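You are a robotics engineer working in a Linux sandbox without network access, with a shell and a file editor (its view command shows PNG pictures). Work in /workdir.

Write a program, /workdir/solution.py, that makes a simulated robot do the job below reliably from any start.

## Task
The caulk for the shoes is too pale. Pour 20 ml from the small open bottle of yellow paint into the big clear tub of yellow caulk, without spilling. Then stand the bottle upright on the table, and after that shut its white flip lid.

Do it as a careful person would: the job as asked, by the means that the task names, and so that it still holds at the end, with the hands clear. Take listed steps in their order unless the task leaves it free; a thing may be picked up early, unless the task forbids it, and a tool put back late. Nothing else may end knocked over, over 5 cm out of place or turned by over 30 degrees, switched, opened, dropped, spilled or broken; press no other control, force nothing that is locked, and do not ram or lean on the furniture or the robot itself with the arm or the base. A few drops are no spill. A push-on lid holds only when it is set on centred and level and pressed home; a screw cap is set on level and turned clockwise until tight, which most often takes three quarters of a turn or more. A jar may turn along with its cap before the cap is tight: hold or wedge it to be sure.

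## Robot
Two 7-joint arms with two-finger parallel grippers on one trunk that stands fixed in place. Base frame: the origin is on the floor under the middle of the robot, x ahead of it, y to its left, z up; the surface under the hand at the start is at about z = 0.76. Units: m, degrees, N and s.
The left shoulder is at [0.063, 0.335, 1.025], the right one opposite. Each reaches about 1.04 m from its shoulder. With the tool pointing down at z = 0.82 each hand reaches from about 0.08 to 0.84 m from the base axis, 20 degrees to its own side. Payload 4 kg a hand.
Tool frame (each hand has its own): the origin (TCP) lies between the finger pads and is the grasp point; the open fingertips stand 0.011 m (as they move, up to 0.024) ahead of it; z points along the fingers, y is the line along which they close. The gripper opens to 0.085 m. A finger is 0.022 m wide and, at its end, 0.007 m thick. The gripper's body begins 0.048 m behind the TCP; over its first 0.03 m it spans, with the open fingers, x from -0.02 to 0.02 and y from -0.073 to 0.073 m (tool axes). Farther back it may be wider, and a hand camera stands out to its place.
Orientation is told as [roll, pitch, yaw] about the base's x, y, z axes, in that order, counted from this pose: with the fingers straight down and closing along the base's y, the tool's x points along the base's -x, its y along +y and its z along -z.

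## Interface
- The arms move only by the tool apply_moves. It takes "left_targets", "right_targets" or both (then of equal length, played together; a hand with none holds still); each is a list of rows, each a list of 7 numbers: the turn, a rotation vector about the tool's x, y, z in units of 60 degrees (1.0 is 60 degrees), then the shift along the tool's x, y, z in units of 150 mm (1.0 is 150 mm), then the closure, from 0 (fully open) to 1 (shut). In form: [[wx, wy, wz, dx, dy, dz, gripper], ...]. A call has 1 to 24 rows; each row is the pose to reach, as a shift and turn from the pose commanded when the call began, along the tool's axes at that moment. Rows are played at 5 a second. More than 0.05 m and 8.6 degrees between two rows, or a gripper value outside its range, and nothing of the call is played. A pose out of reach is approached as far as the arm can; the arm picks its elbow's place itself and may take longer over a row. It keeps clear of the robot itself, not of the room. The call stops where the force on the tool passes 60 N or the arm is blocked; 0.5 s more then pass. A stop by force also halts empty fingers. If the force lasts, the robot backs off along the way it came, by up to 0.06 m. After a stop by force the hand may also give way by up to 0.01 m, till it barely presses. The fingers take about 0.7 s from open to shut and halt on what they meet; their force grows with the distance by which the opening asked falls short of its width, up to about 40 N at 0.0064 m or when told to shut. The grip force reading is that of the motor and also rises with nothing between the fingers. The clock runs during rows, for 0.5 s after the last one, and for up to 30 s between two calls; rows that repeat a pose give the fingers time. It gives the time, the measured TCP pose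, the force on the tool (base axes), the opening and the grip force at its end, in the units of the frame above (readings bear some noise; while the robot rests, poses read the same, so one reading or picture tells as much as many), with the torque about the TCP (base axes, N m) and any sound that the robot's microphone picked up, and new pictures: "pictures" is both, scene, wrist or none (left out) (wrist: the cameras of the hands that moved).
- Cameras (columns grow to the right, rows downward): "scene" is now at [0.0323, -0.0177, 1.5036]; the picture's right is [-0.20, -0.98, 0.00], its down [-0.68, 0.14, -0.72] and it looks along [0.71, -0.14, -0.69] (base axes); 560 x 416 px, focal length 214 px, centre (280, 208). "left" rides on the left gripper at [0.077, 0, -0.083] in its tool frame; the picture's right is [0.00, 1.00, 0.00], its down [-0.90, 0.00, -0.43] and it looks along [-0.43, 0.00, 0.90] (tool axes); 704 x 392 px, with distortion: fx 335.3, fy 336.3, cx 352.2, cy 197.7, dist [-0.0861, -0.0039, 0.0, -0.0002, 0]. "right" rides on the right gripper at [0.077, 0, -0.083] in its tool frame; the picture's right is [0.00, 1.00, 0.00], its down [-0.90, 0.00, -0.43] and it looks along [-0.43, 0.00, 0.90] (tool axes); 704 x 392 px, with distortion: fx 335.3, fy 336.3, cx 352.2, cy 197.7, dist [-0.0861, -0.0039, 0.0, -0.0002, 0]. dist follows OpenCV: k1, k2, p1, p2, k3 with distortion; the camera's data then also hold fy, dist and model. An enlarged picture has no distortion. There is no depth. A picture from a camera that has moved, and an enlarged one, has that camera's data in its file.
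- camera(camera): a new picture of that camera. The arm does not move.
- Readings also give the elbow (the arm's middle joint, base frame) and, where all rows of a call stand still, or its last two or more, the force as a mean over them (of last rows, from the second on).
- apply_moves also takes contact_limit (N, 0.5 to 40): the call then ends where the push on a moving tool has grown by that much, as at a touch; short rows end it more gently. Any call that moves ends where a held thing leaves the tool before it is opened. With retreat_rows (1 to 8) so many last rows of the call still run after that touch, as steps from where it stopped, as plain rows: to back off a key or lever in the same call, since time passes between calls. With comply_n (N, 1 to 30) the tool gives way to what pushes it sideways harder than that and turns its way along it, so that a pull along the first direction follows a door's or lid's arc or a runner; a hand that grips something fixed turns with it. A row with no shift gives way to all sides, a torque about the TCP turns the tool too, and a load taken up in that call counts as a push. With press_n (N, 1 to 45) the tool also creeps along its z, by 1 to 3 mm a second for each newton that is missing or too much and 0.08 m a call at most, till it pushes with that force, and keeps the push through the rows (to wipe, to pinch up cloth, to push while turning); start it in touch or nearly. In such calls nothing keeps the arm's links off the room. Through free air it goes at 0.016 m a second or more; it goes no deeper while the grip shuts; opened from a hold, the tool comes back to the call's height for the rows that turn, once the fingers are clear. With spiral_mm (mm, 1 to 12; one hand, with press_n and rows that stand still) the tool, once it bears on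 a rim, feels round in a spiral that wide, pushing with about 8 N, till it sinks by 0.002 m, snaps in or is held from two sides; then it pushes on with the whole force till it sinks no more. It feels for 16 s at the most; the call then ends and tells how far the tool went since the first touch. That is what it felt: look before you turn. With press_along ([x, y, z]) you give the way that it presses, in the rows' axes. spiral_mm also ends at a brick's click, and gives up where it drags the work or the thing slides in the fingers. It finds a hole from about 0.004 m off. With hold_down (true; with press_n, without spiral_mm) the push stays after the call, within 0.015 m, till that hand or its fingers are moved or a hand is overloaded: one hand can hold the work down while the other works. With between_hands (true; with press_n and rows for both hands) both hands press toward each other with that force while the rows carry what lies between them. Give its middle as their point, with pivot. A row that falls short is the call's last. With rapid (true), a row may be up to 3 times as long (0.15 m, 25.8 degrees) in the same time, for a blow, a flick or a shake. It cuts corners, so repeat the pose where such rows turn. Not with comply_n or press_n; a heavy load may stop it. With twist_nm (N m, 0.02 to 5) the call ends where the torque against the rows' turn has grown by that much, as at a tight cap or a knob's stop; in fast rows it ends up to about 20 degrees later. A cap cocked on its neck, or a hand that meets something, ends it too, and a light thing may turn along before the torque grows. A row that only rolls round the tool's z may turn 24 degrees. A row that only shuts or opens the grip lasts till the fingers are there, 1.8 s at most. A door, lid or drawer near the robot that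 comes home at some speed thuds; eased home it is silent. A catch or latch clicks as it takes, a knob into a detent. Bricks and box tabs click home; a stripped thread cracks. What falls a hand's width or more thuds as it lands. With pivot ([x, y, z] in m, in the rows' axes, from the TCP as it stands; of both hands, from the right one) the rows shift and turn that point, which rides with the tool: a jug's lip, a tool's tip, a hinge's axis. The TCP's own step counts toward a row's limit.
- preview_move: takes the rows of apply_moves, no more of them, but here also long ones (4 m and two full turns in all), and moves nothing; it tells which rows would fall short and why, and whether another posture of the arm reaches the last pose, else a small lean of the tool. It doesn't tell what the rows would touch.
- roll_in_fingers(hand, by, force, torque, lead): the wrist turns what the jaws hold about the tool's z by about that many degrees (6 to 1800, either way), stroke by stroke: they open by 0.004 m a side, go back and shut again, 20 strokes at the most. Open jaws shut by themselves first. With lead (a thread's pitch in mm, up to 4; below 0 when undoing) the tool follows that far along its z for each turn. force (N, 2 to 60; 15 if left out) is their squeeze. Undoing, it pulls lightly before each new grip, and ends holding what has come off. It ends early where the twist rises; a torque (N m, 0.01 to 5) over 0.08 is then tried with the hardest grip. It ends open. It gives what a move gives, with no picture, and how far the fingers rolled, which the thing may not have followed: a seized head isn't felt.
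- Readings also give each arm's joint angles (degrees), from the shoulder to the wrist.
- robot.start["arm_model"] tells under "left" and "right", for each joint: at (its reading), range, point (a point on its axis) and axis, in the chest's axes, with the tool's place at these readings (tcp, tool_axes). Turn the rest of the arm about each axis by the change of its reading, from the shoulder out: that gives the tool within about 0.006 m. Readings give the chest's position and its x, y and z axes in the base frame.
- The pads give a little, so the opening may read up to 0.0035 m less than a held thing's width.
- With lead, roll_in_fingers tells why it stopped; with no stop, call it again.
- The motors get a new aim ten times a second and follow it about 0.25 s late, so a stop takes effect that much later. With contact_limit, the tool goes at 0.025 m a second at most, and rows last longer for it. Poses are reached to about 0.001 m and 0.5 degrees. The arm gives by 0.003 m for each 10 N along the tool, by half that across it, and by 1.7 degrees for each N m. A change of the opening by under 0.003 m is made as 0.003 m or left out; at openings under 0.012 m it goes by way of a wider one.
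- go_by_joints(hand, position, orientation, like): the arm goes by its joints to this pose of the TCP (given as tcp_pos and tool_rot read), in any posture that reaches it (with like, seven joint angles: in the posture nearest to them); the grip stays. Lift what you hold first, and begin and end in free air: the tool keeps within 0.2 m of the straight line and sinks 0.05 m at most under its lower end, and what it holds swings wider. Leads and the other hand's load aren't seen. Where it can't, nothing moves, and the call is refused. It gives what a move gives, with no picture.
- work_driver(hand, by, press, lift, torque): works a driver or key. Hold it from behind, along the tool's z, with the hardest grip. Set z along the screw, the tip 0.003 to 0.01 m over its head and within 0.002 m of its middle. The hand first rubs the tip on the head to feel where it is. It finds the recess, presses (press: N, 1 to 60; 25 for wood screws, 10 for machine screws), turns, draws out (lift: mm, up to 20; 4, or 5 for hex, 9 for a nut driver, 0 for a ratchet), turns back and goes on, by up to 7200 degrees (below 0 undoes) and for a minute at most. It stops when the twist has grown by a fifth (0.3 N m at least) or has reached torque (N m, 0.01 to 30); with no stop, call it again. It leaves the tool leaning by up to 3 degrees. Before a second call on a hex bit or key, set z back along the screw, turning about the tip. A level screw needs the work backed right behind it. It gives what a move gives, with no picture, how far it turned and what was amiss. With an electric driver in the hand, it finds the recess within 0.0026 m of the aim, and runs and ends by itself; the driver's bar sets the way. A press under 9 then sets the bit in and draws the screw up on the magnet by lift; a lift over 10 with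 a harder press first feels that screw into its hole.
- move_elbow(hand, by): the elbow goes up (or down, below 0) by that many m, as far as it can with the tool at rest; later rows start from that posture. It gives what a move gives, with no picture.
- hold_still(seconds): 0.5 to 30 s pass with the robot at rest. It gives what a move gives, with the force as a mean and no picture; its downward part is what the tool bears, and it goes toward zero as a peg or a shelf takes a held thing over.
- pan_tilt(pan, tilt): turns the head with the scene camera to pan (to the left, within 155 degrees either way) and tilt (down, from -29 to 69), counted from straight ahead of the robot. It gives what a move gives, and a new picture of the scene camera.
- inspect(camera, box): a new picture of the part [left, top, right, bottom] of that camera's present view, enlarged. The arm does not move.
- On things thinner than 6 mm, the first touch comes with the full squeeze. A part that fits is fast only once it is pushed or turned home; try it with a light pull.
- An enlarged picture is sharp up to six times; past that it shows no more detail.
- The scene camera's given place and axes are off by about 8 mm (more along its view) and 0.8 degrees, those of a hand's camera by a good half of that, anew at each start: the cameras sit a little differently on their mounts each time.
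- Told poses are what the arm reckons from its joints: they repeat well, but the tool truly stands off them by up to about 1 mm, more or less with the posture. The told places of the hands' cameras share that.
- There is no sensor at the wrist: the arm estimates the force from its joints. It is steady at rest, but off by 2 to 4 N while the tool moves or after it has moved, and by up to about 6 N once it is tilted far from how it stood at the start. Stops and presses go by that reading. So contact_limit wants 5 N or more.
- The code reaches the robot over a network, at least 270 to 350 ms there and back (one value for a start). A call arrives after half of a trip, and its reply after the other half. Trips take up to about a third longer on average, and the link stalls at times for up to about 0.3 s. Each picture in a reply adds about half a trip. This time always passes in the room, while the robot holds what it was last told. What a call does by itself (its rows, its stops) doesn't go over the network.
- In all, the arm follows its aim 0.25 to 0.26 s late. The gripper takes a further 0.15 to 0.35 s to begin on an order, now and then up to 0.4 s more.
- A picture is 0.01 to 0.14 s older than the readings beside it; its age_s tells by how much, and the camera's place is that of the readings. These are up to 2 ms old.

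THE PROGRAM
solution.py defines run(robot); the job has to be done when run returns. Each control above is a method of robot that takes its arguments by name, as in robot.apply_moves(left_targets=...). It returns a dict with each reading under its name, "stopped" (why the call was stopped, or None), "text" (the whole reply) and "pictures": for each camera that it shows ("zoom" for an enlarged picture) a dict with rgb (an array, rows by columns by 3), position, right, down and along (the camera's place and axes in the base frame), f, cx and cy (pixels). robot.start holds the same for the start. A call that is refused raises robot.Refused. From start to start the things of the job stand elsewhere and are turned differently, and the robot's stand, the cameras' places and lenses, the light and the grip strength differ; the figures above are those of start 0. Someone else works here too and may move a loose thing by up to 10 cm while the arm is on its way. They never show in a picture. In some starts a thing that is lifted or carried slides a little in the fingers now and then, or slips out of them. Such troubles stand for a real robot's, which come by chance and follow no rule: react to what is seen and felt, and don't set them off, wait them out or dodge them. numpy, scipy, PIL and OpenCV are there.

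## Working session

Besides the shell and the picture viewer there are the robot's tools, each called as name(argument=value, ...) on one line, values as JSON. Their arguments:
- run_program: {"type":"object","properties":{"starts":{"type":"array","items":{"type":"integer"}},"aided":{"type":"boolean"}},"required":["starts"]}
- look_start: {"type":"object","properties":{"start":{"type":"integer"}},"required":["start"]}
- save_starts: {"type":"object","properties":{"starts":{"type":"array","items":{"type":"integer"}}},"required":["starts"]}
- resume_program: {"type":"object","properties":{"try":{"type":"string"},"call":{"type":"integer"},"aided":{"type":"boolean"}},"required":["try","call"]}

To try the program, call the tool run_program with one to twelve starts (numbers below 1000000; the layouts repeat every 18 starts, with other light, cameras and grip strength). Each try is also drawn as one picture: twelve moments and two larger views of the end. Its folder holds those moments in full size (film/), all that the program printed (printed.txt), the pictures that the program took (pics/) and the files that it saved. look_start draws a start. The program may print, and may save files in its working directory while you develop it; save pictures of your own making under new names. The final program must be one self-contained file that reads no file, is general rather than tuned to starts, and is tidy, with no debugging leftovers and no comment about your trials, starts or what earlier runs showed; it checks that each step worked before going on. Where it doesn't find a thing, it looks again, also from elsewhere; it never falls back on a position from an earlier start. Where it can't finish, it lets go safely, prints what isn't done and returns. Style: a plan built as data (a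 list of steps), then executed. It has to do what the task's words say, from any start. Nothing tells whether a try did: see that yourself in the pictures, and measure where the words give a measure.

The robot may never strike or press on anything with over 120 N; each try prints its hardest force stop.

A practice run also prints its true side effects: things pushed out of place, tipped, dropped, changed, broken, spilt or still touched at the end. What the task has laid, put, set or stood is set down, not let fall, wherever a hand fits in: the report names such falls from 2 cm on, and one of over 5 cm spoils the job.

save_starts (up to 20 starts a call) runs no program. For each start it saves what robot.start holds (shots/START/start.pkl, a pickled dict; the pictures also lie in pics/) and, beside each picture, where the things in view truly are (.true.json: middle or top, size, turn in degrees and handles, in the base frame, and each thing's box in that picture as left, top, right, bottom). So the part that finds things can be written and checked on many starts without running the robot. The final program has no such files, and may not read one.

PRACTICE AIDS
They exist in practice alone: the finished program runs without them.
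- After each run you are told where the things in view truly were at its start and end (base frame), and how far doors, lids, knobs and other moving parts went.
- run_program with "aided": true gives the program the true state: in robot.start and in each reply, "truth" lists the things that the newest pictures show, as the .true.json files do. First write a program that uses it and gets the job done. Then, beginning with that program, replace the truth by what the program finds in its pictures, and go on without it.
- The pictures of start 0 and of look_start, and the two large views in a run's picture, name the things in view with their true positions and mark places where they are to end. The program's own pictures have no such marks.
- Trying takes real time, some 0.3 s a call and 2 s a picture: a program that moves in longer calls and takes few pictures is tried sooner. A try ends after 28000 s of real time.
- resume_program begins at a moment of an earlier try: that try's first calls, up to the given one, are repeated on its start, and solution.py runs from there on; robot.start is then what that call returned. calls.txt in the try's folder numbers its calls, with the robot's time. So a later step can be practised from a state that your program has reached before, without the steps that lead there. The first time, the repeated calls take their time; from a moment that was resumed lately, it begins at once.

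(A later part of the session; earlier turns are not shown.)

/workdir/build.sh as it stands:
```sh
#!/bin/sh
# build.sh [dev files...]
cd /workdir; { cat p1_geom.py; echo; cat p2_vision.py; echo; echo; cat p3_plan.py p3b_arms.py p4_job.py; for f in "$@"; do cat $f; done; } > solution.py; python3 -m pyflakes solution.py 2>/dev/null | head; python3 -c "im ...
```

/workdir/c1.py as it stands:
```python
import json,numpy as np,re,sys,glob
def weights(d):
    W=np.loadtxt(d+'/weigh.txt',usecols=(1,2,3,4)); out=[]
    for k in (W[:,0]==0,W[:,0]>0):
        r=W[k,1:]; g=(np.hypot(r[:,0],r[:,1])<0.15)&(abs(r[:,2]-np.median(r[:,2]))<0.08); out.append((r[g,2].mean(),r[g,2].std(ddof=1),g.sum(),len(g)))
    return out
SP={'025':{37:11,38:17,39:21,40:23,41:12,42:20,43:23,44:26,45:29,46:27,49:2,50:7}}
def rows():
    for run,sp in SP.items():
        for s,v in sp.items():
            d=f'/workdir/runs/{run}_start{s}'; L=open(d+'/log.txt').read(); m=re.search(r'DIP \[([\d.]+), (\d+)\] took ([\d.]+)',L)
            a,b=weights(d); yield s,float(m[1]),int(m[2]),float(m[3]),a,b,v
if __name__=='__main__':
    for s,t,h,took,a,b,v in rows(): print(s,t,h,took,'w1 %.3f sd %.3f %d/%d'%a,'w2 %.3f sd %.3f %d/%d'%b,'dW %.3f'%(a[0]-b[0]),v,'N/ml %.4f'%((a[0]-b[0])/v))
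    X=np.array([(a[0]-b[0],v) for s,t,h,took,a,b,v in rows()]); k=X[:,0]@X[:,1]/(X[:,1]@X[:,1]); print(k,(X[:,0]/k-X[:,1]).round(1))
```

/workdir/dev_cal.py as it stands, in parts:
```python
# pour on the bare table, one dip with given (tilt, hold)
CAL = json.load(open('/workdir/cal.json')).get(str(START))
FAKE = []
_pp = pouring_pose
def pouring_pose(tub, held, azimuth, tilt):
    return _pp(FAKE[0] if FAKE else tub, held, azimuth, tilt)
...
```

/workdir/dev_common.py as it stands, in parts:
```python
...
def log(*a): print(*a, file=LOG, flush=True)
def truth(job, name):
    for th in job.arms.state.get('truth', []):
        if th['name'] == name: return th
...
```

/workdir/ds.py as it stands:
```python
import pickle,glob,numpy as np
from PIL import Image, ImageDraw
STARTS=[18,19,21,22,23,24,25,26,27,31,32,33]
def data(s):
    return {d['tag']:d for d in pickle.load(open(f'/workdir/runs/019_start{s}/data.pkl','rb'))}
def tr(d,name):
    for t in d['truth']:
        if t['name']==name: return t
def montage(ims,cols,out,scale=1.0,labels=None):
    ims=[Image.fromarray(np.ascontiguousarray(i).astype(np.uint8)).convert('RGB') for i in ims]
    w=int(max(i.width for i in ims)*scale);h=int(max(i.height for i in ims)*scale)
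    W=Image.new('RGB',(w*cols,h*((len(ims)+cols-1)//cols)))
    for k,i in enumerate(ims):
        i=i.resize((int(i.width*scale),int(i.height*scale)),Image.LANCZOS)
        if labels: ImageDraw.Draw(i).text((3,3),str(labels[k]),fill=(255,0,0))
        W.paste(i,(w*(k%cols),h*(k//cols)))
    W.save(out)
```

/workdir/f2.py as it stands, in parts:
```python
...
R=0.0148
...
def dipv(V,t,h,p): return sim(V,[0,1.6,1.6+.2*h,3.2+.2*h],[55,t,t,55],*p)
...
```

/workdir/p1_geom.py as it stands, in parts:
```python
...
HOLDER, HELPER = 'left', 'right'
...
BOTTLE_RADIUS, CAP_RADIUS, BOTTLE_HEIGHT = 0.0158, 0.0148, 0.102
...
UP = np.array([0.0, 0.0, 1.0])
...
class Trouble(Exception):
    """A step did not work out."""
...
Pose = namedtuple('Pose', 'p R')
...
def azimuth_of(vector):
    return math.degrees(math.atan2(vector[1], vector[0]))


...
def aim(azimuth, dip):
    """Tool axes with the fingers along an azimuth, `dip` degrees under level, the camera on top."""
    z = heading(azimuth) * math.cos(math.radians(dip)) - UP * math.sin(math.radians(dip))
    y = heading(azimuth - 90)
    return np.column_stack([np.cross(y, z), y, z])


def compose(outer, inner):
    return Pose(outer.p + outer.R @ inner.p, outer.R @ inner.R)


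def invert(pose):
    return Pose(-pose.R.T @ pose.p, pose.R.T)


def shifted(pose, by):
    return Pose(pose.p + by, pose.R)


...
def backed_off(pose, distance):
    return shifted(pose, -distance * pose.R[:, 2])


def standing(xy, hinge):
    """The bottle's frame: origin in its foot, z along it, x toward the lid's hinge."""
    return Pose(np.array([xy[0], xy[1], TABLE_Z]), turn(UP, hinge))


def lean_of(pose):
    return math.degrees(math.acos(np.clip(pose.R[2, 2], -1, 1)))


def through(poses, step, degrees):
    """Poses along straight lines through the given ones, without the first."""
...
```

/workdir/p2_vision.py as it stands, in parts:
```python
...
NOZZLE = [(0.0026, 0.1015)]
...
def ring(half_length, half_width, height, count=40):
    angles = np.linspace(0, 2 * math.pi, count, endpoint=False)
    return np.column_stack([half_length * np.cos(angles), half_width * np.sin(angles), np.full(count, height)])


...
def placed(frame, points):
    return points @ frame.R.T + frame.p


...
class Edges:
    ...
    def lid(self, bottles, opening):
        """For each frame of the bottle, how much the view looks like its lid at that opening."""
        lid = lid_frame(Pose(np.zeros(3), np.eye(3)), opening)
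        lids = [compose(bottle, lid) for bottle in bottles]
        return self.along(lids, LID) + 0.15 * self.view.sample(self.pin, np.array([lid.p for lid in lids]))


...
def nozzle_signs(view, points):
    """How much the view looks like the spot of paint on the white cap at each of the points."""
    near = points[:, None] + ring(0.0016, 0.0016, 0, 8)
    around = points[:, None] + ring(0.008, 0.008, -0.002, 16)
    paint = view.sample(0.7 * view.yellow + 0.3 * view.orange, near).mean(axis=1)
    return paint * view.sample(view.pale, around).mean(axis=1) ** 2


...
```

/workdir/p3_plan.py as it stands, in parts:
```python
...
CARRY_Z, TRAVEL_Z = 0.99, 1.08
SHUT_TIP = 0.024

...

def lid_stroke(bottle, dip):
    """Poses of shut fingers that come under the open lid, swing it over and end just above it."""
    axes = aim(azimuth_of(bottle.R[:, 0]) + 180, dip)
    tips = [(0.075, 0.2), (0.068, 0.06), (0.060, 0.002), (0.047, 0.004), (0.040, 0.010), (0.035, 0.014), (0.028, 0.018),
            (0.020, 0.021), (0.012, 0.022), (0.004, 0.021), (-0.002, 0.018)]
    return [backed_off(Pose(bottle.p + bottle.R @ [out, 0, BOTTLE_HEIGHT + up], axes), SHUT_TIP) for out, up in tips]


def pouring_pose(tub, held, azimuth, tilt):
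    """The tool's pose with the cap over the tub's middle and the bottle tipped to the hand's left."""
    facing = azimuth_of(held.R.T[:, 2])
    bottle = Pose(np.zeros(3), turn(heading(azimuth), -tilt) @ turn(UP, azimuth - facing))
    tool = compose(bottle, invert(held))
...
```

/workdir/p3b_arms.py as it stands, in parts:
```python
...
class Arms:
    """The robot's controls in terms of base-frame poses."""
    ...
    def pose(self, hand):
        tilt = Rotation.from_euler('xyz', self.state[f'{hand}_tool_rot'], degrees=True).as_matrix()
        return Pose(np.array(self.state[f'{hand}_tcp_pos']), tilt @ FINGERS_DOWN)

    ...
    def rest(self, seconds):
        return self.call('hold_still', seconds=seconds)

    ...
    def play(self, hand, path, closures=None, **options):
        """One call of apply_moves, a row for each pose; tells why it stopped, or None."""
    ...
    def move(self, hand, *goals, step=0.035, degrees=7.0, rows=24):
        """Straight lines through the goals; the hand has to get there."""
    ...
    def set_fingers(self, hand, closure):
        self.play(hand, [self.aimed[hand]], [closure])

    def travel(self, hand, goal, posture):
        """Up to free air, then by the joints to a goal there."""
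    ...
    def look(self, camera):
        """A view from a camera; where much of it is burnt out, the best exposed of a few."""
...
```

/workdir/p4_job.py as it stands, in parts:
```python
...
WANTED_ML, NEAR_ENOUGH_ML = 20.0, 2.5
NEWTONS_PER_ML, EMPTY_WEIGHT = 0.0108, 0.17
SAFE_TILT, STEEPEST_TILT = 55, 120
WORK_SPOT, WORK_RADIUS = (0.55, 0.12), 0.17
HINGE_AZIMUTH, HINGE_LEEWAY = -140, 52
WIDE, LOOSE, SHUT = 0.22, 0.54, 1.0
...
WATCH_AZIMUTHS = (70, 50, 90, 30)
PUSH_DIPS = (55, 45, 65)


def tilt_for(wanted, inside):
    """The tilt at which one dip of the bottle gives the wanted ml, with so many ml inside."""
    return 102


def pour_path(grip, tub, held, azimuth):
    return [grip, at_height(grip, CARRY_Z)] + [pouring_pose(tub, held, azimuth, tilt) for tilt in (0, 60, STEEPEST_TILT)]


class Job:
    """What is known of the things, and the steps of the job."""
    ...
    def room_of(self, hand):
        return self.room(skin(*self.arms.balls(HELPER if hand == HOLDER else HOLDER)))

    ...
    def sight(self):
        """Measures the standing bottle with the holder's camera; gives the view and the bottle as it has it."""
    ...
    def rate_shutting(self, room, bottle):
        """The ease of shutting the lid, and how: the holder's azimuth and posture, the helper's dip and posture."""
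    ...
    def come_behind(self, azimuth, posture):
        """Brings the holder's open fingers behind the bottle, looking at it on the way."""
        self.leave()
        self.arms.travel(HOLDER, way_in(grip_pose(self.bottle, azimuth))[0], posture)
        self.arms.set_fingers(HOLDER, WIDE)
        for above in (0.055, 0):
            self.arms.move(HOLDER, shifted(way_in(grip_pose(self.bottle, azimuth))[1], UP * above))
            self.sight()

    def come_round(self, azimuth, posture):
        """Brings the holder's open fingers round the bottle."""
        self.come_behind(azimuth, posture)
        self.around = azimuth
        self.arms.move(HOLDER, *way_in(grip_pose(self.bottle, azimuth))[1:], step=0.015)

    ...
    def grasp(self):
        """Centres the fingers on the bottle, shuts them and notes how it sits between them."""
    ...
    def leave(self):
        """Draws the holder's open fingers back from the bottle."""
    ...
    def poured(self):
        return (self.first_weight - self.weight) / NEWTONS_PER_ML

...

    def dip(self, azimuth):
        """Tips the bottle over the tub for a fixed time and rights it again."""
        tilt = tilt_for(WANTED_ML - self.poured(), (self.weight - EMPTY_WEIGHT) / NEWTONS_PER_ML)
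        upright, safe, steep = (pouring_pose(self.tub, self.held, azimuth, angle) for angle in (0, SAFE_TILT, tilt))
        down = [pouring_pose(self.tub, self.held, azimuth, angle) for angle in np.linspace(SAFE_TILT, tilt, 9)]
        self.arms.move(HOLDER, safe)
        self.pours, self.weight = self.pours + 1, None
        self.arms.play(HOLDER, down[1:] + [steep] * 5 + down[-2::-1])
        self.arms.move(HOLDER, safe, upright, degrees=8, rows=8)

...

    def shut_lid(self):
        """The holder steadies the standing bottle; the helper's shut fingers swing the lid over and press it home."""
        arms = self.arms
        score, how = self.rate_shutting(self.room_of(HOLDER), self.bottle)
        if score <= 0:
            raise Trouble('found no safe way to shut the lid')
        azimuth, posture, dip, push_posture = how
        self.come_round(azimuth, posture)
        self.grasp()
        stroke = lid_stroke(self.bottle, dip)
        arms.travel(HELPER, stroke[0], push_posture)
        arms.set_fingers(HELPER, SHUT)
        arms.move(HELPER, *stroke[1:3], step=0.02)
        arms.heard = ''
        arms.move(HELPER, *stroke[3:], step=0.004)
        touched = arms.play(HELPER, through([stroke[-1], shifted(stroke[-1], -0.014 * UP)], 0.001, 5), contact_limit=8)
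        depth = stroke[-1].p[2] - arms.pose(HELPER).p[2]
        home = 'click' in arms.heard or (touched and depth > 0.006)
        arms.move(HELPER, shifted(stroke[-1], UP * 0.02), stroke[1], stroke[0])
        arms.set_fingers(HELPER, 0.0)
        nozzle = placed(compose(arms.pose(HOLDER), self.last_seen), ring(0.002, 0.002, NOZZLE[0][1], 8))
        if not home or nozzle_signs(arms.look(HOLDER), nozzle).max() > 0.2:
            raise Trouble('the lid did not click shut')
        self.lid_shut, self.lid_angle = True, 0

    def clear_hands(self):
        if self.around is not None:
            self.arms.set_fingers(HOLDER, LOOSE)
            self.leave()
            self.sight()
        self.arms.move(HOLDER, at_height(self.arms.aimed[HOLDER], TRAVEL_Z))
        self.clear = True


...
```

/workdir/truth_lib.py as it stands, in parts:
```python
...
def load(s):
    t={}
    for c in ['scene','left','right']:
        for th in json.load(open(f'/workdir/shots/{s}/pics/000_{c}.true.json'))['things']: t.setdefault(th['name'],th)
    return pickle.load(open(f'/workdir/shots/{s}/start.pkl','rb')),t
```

```bash
cd /workdir && tail -32 runs/025_start38/calls.txt | tr '\n' ';'; tail -4 runs/025_start38/log.txt
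```

```text
262 410.5 s apply_moves;263 411.9 s hold_still;264 412.2 s camera;265 414.3 s apply_moves;266 416.4 s apply_moves;267 418.2 s hold_still;268 418.5 s camera;269 421.2 s apply_moves;270 423.1 s go_by_joints;271 424.1 s apply_moves;272 425.9 s apply_moves;273 426.2 s camera;274 427.7 s apply_moves;275 428.1 s camera;276 430.4 s apply_moves;277 430.8 s camera;278 432.2 s apply_moves;279 434.7 s apply_moves;280 435.1 s camera;281 443.4 s go_by_joints;282 445.4 s apply_moves;283 448.4 s apply_moves;284 453.9 s apply_moves;285 458.0 s apply_moves;286 460.6 s apply_moves;287 462.5 s apply_moves;288 462.8 s camera;289 464.4 s apply_moves;290 465.8 s apply_moves;291 467.9 s apply_moves;292 468.2 s camera;293 470.7 s apply_moves;weigh t 312-412 wall 307 cpu 0.8 bottle [0.569 0.097] -135 150 true ([0.566, 0.094, 0.811], -137.0, 0) around -70 w 0.3821428571428571
stand t 412-418 wall 15 cpu 0.2 bottle [0.571 0.092] -138 128 true ([0.566, 0.094, 0.811], -137.0, 0) around None w 0.3821428571428571
shut_lid t 418-462 wall 115 cpu 1.7 bottle [0.568 0.095] -135 0 true ([0.569, 0.094, 0.811], -138.0, 0) around -85 w 0.3821428571428571
clear_hands t 462-471 wall 11 cpu 0.1 bottle [0.573 0.092] -135 0 true ([0.569, 0.094, 0.811], -138.0, 0) around None w 0.3821428571428571
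```

```bash
cd /workdir && cat > dev_lid.py <<'E'
def run(robot):
    arms = Arms(robot); arms.closure = {HOLDER: SHUT, HELPER: SHUT}
    class J: pass
    j = J(); j.arms = arms
    def show(tag):
        arms.state = dict(arms.state, **{k: v for k, v in robot.camera(camera='left').items() if k == 'truth'})
        b, l = truth(j, 'paint bottle'), truth(j, 'flip lid')
        print(tag, b['centre'], b['tilt'], 'lid', [v for k, v in l.items() if k not in ('name', 'centre', 'size', 'box')][-1], arms.state[f'{HELPER}_force'], arms.heard)
        return b
    b = show('start'); bottle = standing(b['centre'], azimuth_of(arms.pose(HELPER).R[:, 2]) + 180)
    axes = arms.pose(HELPER).R
    def at(out, up): return backed_off(Pose(bottle.p + bottle.R @ [out, 0, BOTTLE_HEIGHT + up], axes), SHUT_TIP)
    arms.move(HELPER, *lid_stroke(bottle, 55)[3:-2], step=0.004)
    for p in [(0.004, 0.021), (-0.002, 0.019), (-0.008, 0.018), (-0.012, 0.018)]:
        arms.move(HELPER, at(*p), step=0.004); show(p)
    arms.move(HELPER, at(-0.012, 0.024), step=0.004); show('up')
    arms.set_fingers(HOLDER, 0.45); arms.rest(1); show('released')
    for up in (0.018, 0.016, 0.014, 0.012, 0.010):
        arms.play(HELPER, [at(-0.012, up)], contact_limit=8); show(up)
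    print(arms.play(HELPER, through([at(-0.012, 0.010), at(-0.012, 0.004)], 0.001, 5), contact_limit=8)); show('pressed')
    arms.move(HELPER, at(-0.012, 0.04)); show('end')
E
./build.sh dev_common.py dev_lid.py
```

```text
(no output)
```

resume_program(try="025_start38", call=283, aided=true)

```text
start 38: the program ran to its end; ended at 479 s after 30 calls; force stops 0; side effects: spilled 17 ml or g; something was spilt; picture: runs/026_start38/film.png
truly, at the start (base frame, m): paint bottle middle [0.813, -0.089, 0.811], turned 132.0 degrees; ice cream tub middle [0.454, -0.108, 0.828], turned -139.0 degrees; craft table top [0.71, -0.075, 0.76], turned -90.0 degrees; flip lid middle [0.794, -0.107, 0.872], turned to 128.0 degrees (shut 0.0, open 150.0); plastic spatula middle [0.62, -0.283, 0.764], turned 27.0 degrees; shoe strap middle [0.795, -0.246, 0.892], turned to -58.0 degrees (shut -58.0, open 70.0)
truly, at the end (base frame, m): paint bottle middle [0.569, 0.094, 0.811], turned 132.0 degrees; ice cream tub middle [0.454, -0.108, 0.828], turned -139.0 degrees; craft table top [0.71, -0.075, 0.76], turned -90.0 degrees; flip lid middle [0.569, 0.094, 0.865], turned to -0.0 degrees (shut 0.0, open 150.0); gun trigger middle [0.643, 0.265, 0.779], turned to -0.0 degrees (shut 0.0, open 42.0); caulking gun middle [0.701, 0.235, 0.782], turned -43.0 degrees; half-used caulk cartridge middle [0.784, 0.205, 0.788], turned -44.0 degrees; plunger rod middle [0.662, 0.323, 0.789], slid to 0.1072 (shut 0.0, open 0.2); release tab middle [0.643, 0.339, 0.789], turned to -0.0 degrees (shut 0.0, open 10.0); clear square lid middle [0.86, 0.03, 0.763], turned -68.0 degrees; plastic spoon middle [0.883, 0.075, 0.766], turned -20.0 degrees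; plastic spatula middle [0.62, -0.283, 0.764], turned 27.0 degrees; caulked platform shoe middle [0.791, -0.237, 0.866], turned -66.0 degrees; foil dish middle [0.87, 0.358, 0.773], turned -90.0 degrees; stirring stick middle [0.881, 0.361, 0.776], turned 14.0 degrees; jar cap middle [0.967, -0.052, 0.825], turned -88.0 degrees
truly, parts that move: flip lid turns from 0 (shut) to 150 (open) degrees: 128 at the start, -0 to 128.7 on the way, -0 at the end; shoe strap turns from -58 (shut) to 70 (open) degrees: -58 at the start, -58 to -58 on the way, -58 at the end; release tab turns from 0 (shut) to 10 (open) degrees: -0 at the start, -0 to -0 on the way, -0 at the end; plunger rod slides from 0 (shut) to 200 (open) mm: 107.2 at the start, 107.2 to 107.2 on the way, 107.2 at the end; gun trigger turns from 0 (shut) to 42 (open) degrees: -0 at the start, -0 to -0 on the way, -0 at the end; shoe strap turns from -58 (shut) to 70 (open) degrees: -58 at the start, -58 to -58 on the way, -58 at the end; shoe strap turns from -58 (shut) to 70 (open) degrees: -58 at the start, -58 to -58 on the way, -58 at the end
start [0.569, 0.094, 0.811] 0 lid [0.0, 150.0] [0.8, 1.1, 0.0] 
(0.004, 0.021) [0.569, 0.094, 0.811] 0 lid [0.0, 150.0] [-0.2, 3.4, 0.9] 
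(-0.002, 0.019) [0.569, 0.094, 0.811] 0 lid [0.0, 150.0] [-0.7, 2.0, -1.0] 
(-0.008, 0.018) [0.569, 0.094, 0.811] 0 lid [0.0, 150.0] [-0.3, 1.3, 0.2] 
(-0.012, 0.018) [0.569, 0.094, 0.811] 0 lid [0.0, 150.0] [0.4, 2.8, -0.2] 
up [0.569, 0.094, 0.811] 0 lid [0.0, 150.0] [-1.9, 1.7, -0.4] 
released [0.569, 0.094, 0.811] 0 lid [0.0, 150.0] [-1.9, 1.8, -0.5] 
0.018 [0.569, 0.094, 0.811] 0 lid [0.0, 150.0] [-0.4, 2.5, 0.5] 
0.016 [0.569, 0.094, 0.811] 0 lid [0.0, 150.0] [-0.3, 1.7, 0.9] 
0.014 [0.569, 0.094, 0.811] 0 lid [0.0, 150.0] [-2.6, 1.2, 0.1] heard: click
0.012 [0.569, 0.094, 0.811] 0 lid [0.0, 150.0] [-2.3, 0.9, 0.1] heard: click
0.01 [0.569, 0.094, 0.811] 0 lid [0.0, 150.0] [-0.5, 0.9, 2.8] heard: click
None
pressed [0.569, 0.094, 0.811] 1 lid [0.0, 150.0] [-1.6, 1.1, 9.8] heard: click
end [0.569, 0.094, 0.811] 0 lid [0.0, 150.0] [-1.9, 3.4, -0.5] heard: click
```

```bash
cd /workdir && python3 - <<'E'
from ds import *
print(tr(data(18)['ready'],'flip lid'))
E
sed -i "s/\[v for k, v in l.items() if k not in ('name', 'centre', 'size', 'box')\]\[-1\]/[v for k, v in l.items() if k not in ('name', 'centre', 'size', 'box')][-3:-1]/" dev_lid.py; ./build.sh dev_common.py dev_lid.py
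```

```text
{'name': 'flip lid', 'centre': [0.717, 0.099, 0.872], 'handles': [[0.714, 0.108, 0.884]], 'moves': 'turns', 'axis': [-0.96, -0.28, 0.0], 'pivot': [0.72, 0.088, 0.862], 'now': 128.0, 'shut_open': [0.0, 150.0]}
```

resume_program(try="025_start38", call=283, aided=true)

```text
start 38: the program ran to its end; ended at 479 s after 30 calls; force stops 0; side effects: spilled 17 ml or g; something was spilt; picture: runs/027_start38/film.png
truly, at the start (base frame, m): paint bottle middle [0.813, -0.089, 0.811], turned 132.0 degrees; ice cream tub middle [0.454, -0.108, 0.828], turned -139.0 degrees; craft table top [0.71, -0.075, 0.76], turned -90.0 degrees; flip lid middle [0.794, -0.107, 0.872], turned to 128.0 degrees (shut 0.0, open 150.0); plastic spatula middle [0.62, -0.283, 0.764], turned 27.0 degrees; shoe strap middle [0.795, -0.246, 0.892], turned to -58.0 degrees (shut -58.0, open 70.0)
truly, at the end (base frame, m): paint bottle middle [0.569, 0.094, 0.811], turned 132.0 degrees; ice cream tub middle [0.454, -0.108, 0.828], turned -139.0 degrees; craft table top [0.71, -0.075, 0.76], turned -90.0 degrees; flip lid middle [0.569, 0.094, 0.865], turned to -0.0 degrees (shut 0.0, open 150.0); gun trigger middle [0.643, 0.265, 0.779], turned to -0.0 degrees (shut 0.0, open 42.0); caulking gun middle [0.701, 0.235, 0.782], turned -43.0 degrees; half-used caulk cartridge middle [0.784, 0.205, 0.788], turned -44.0 degrees; plunger rod middle [0.662, 0.323, 0.789], slid to 0.1072 (shut 0.0, open 0.2); release tab middle [0.643, 0.339, 0.789], turned to -0.0 degrees (shut 0.0, open 10.0); clear square lid middle [0.86, 0.03, 0.763], turned -68.0 degrees; plastic spoon middle [0.883, 0.075, 0.766], turned -20.0 degrees; plastic spatula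 middle [0.62, -0.283, 0.764], turned 27.0 degrees; caulked platform shoe middle [0.791, -0.237, 0.866], turned -66.0 degrees; foil dish middle [0.87, 0.358, 0.773], turned -90.0 degrees; stirring stick middle [0.881, 0.361, 0.776], turned 14.0 degrees; jar cap middle [0.967, -0.052, 0.825], turned -88.0 degrees
truly, parts that move: flip lid turns from 0 (shut) to 150 (open) degrees: 128 at the start, -0 to 128.7 on the way, -0 at the end; shoe strap turns from -58 (shut) to 70 (open) degrees: -58 at the start, -58 to -58 on the way, -58 at the end; gun trigger turns from 0 (shut) to 42 (open) degrees: -0 at the start, -0 to -0 on the way, -0 at the end; plunger rod slides from 0 (shut) to 200 (open) mm: 107.2 at the start, 107.2 to 107.2 on the way, 107.2 at the end; release tab turns from 0 (shut) to 10 (open) degrees: -0 at the start, -0 to -0 on the way, -0 at the end
start [0.569, 0.094, 0.811] 0 lid [[0.558, 0.084, 0.862], 128.7] [0.8, 1.1, 0.0] 
(0.004, 0.021) [0.569, 0.094, 0.811] 0 lid [[0.558, 0.084, 0.862], 44.6] [0.5, 3.2, 0.7] 
(-0.002, 0.019) [0.569, 0.094, 0.811] 0 lid [[0.558, 0.084, 0.862], 35.5] [-1.2, 1.3, 0.5] 
(-0.008, 0.018) [0.569, 0.094, 0.811] 0 lid [[0.558, 0.084, 0.862], 21.0] [-0.8, 1.3, 1.5] 
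(-0.012, 0.018) [0.569, 0.094, 0.811] 0 lid [[0.558, 0.084, 0.862], 17.0] [-0.3, 1.7, -0.8] 
up [0.569, 0.094, 0.811] 0 lid [[0.558, 0.084, 0.862], 17.0] [-1.1, 1.4, -1.0] 
released [0.569, 0.094, 0.811] 0 lid [[0.558, 0.084, 0.862], 17.0] [-1.0, 1.3, -1.0] 
0.018 [0.569, 0.094, 0.811] 0 lid [[0.558, 0.084, 0.862], 17.0] [-0.8, 2.1, 0.1] 
0.016 [0.569, 0.094, 0.811] 0 lid [[0.558, 0.084, 0.862], 13.8] [0.0, 0.9, -0.1] 
0.014 [0.569, 0.094, 0.811] 0 lid [[0.558, 0.084, 0.862], 0.1] [-0.1, 0.2, 0.6] heard: click
0.012 [0.569, 0.094, 0.811] 0 lid [[0.558, 0.084, 0.862], 0.1] [-0.3, 1.3, -0.1] heard: click
0.01 [0.569, 0.094, 0.811] 0 lid [[0.558, 0.084, 0.862], -0.0] [0.2, 1.3, 3.4] heard: click
None
pressed [0.569, 0.094, 0.811] 1 lid [[0.559, 0.085, 0.863], -0.0] [-0.7, 0.4, 10.0] heard: click
end [0.569, 0.094, 0.811] 0 lid [[0.558, 0.084, 0.862], -0.0] [-0.4, 3.5, 0.8] heard: click
```

```bash
cd /workdir && python3 - <<'E'
import numpy as np
from f2 import *
p=np.load('fit.npy')
T=(91,94,97,100,103,106,109,112,115,118)
tab=''.join(f"    {w}: ({', '.join('%.1f'%dipv((w-p[0])/K,t,1,p[1:]) for t in T)}),\n" for w in(0.3,0.4,0.5,0.6,0.7))
print(tab)
s=open('p4_job.py').read()
s=s.replace("NEWTONS_PER_ML, EMPTY_WEIGHT = 0.0108, 0.17\nSAFE_TILT, STEEPEST_TILT = 55, 120\n","NEWTONS_PER_ML = 0.01177\nSAFE_TILT = 55\n")
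old=s[s.index("def tilt_for("):s.index("def pour_path")]
new='''# The ml that one dip gives, by the bottle's weight (N) and the steepest tilt of the dip (degrees).
DIP_TILTS = '''+str(T)+'''
DIP_ML = {
'''+tab+'''}


def tilt_for(wanted, weight):
    amounts = [np.interp(weight, list(DIP_ML), column) for column in zip(*DIP_ML.values())]
    return np.interp(wanted, amounts, DIP_TILTS)


'''
s=s.replace("PUSH_DIPS = (55, 45, 65)\n\n\n"+old,"PUSH_DIPS = (55, 45, 65)\n\n"+new)
s=s.replace("(0, 60, STEEPEST_TILT)]","(0, SAFE_TILT, DIP_TILTS[-1])]")
s=s.replace("tilt_for(WANTED_ML - self.poured(), (self.weight - EMPTY_WEIGHT) / NEWTONS_PER_ML)","tilt_for(WANTED_ML - self.poured(), self.weight)")
s=s.replace("[steep] * 5 + down","[steep] + down")
old=s[s.index("    def shut_lid("):s.index("    def clear_hands")]
new='''    def press_lid(self, above):
        """Presses the nearly shut lid down with the helper's finger; tells whether the finger got down to a shut lid."""
        arms, bottom = self.arms, shifted(above, -0.013 * UP)
        for _ in range(3):
            arms.play(HELPER, through([arms.aimed[HELPER], bottom], 0.001, 5), contact_limit=6)
            if above.p[2] - arms.pose(HELPER).p[2] > 0.0075:
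                return True
        return False

    def shut_lid(self):
        """The holder steadies the standing bottle while the helper swings the stiff lid over, and lets go for the press."""
        arms = self.arms
        score, how = self.rate_shutting(self.room_of(HOLDER), self.bottle)
        if score <= 0:
            raise Trouble('found no safe way to shut the lid')
        azimuth, posture, dip, push_posture = how
        self.come_round(azimuth, posture)
        self.grasp()
        stroke = lid_stroke(self.bottle, dip)
        arms.travel(HELPER, stroke[0], push_posture)
        arms.set_fingers(HELPER, SHUT)
        arms.move(HELPER, *stroke[1:3], step=0.02)
        arms.heard = ''
        arms.move(HELPER, *stroke[3:], step=0.004)
        arms.set_fingers(HOLDER, LOOSE)
        arms.rest(2.0)
        pressed = self.press_lid(stroke[-1])
        arms.move(HELPER, shifted(stroke[-1], UP * 0.02), step=0.008)
        arms.move(HELPER, stroke[1], stroke[0])
        arms.set_fingers(HELPER, 0.0)
        nozzle = placed(compose(arms.pose(HOLDER), self.last_seen), ring(0.002, 0.002, NOZZLE[0][1], 8))
        if 'click' not in arms.heard and (not pressed or nozzle_signs(arms.look(HOLDER), nozzle).max() > 0.2):
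            raise Trouble('the lid did not click shut')
        self.lid_shut, self.lid_angle = True, 0

'''
s=s.replace(old,new)
s=s.replace("""            self.arms.set_fingers(HOLDER, LOOSE)
            self.leave()
            self.sight()
        self.arms.move(HOLDER, at_height""","""            self.leave()
            self.sight()
        self.arms.move(HOLDER, at_height""")
open('p4_job.py','w').write(s)
s=open('p3_plan.py').read()
old=s[s.index("def lid_stroke("):s.index("def pouring_pose")]
new='''def lid_stroke(bottle, dip):
    """Poses of shut fingers that come under the open lid and swing it nearly shut.

    The fingers' lowest edge follows points given in mm toward the hinge and up, from the top of the cap.
    """
    axes = aim(azimuth_of(bottle.R[:, 0]) + 180, dip)
    edge = [(84, 195), (77, 54), (69, -4), (56, -2), (49, 4), (44, 8), (37, 12), (29, 15), (21, 16), (13, 15), (1, 13.5)]
    return [Pose(placed(bottle, np.array([out / 1000, 0, BOTTLE_HEIGHT + up / 1000])) - axes @ FINGER_EDGE, axes)
            for out, up in edge]


'''
s=s.replace(old,new).replace("SHUT_TIP = 0.024","FINGER_EDGE = (-0.011, 0, 0.024)")
open('p3_plan.py','w').write(s)
s=open('dev_cal.py').read()
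s=s[:s.index("def dip(")]+'''_dip = Job.dip
_tf = tilt_for
def dip(self, azimuth):
    global tilt_for
    tilt_for = (lambda wanted, w: _tf(CAL, w)) if CAL and not self.pours else _tf
    log('   DIP [%.2f, 1] took 0' % tilt_for(WANTED_ML - self.poured(), self.weight), 'w', self.weight, 'lean', round(lean_of(compose(invert(self.first_held), self.held)), 1))
    _dip(self, azimuth)
Job.dip = dip
'''
open('dev_cal.py','w').write(s)
import json
json.dump({'57':15,'61':16,'62':14,'59':16},open('cal.json','w'))
E
cat >> dev_common.py <<'E'
_press = Job.press_lid
def press_lid(self, above):
    def st():
        self.arms.state = dict(self.arms.state, truth=self.arms.robot.camera(camera='left').get('truth', []))
        b, l = truth(self, 'paint bottle'), truth(self, 'flip lid'); return b and (b['centre'], b['tilt'], l and l['now'])
    a = st(); r = _press(self, above); log('   press', a, '->', st(), r, 'depth %.4f' % (above.p[2] - self.arms.pose(HELPER).p[2]), self.arms.state['right_force'], self.arms.heard); return r
Job.press_lid = press_lid
E
./build.sh dev_common.py dev_cal.py
```

```text
    0.3: (0.0, 0.1, 0.4, 1.0, 1.9, 3.0, 4.1, 5.0, 5.9, 6.6),
    0.4: (0.1, 0.7, 1.8, 3.6, 5.9, 8.1, 10.1, 11.8, 13.1, 14.1),
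    0.5: (1.0, 2.5, 4.8, 7.9, 11.2, 14.4, 17.1, 19.2, 20.8, 22.1),
    0.6: (3.4, 6.1, 9.5, 13.4, 17.4, 21.2, 24.3, 26.7, 28.6, 30.0),
    0.7: (7.5, 11.2, 15.4, 19.8, 24.2, 28.3, 31.6, 34.2, 36.3, 37.8),
```

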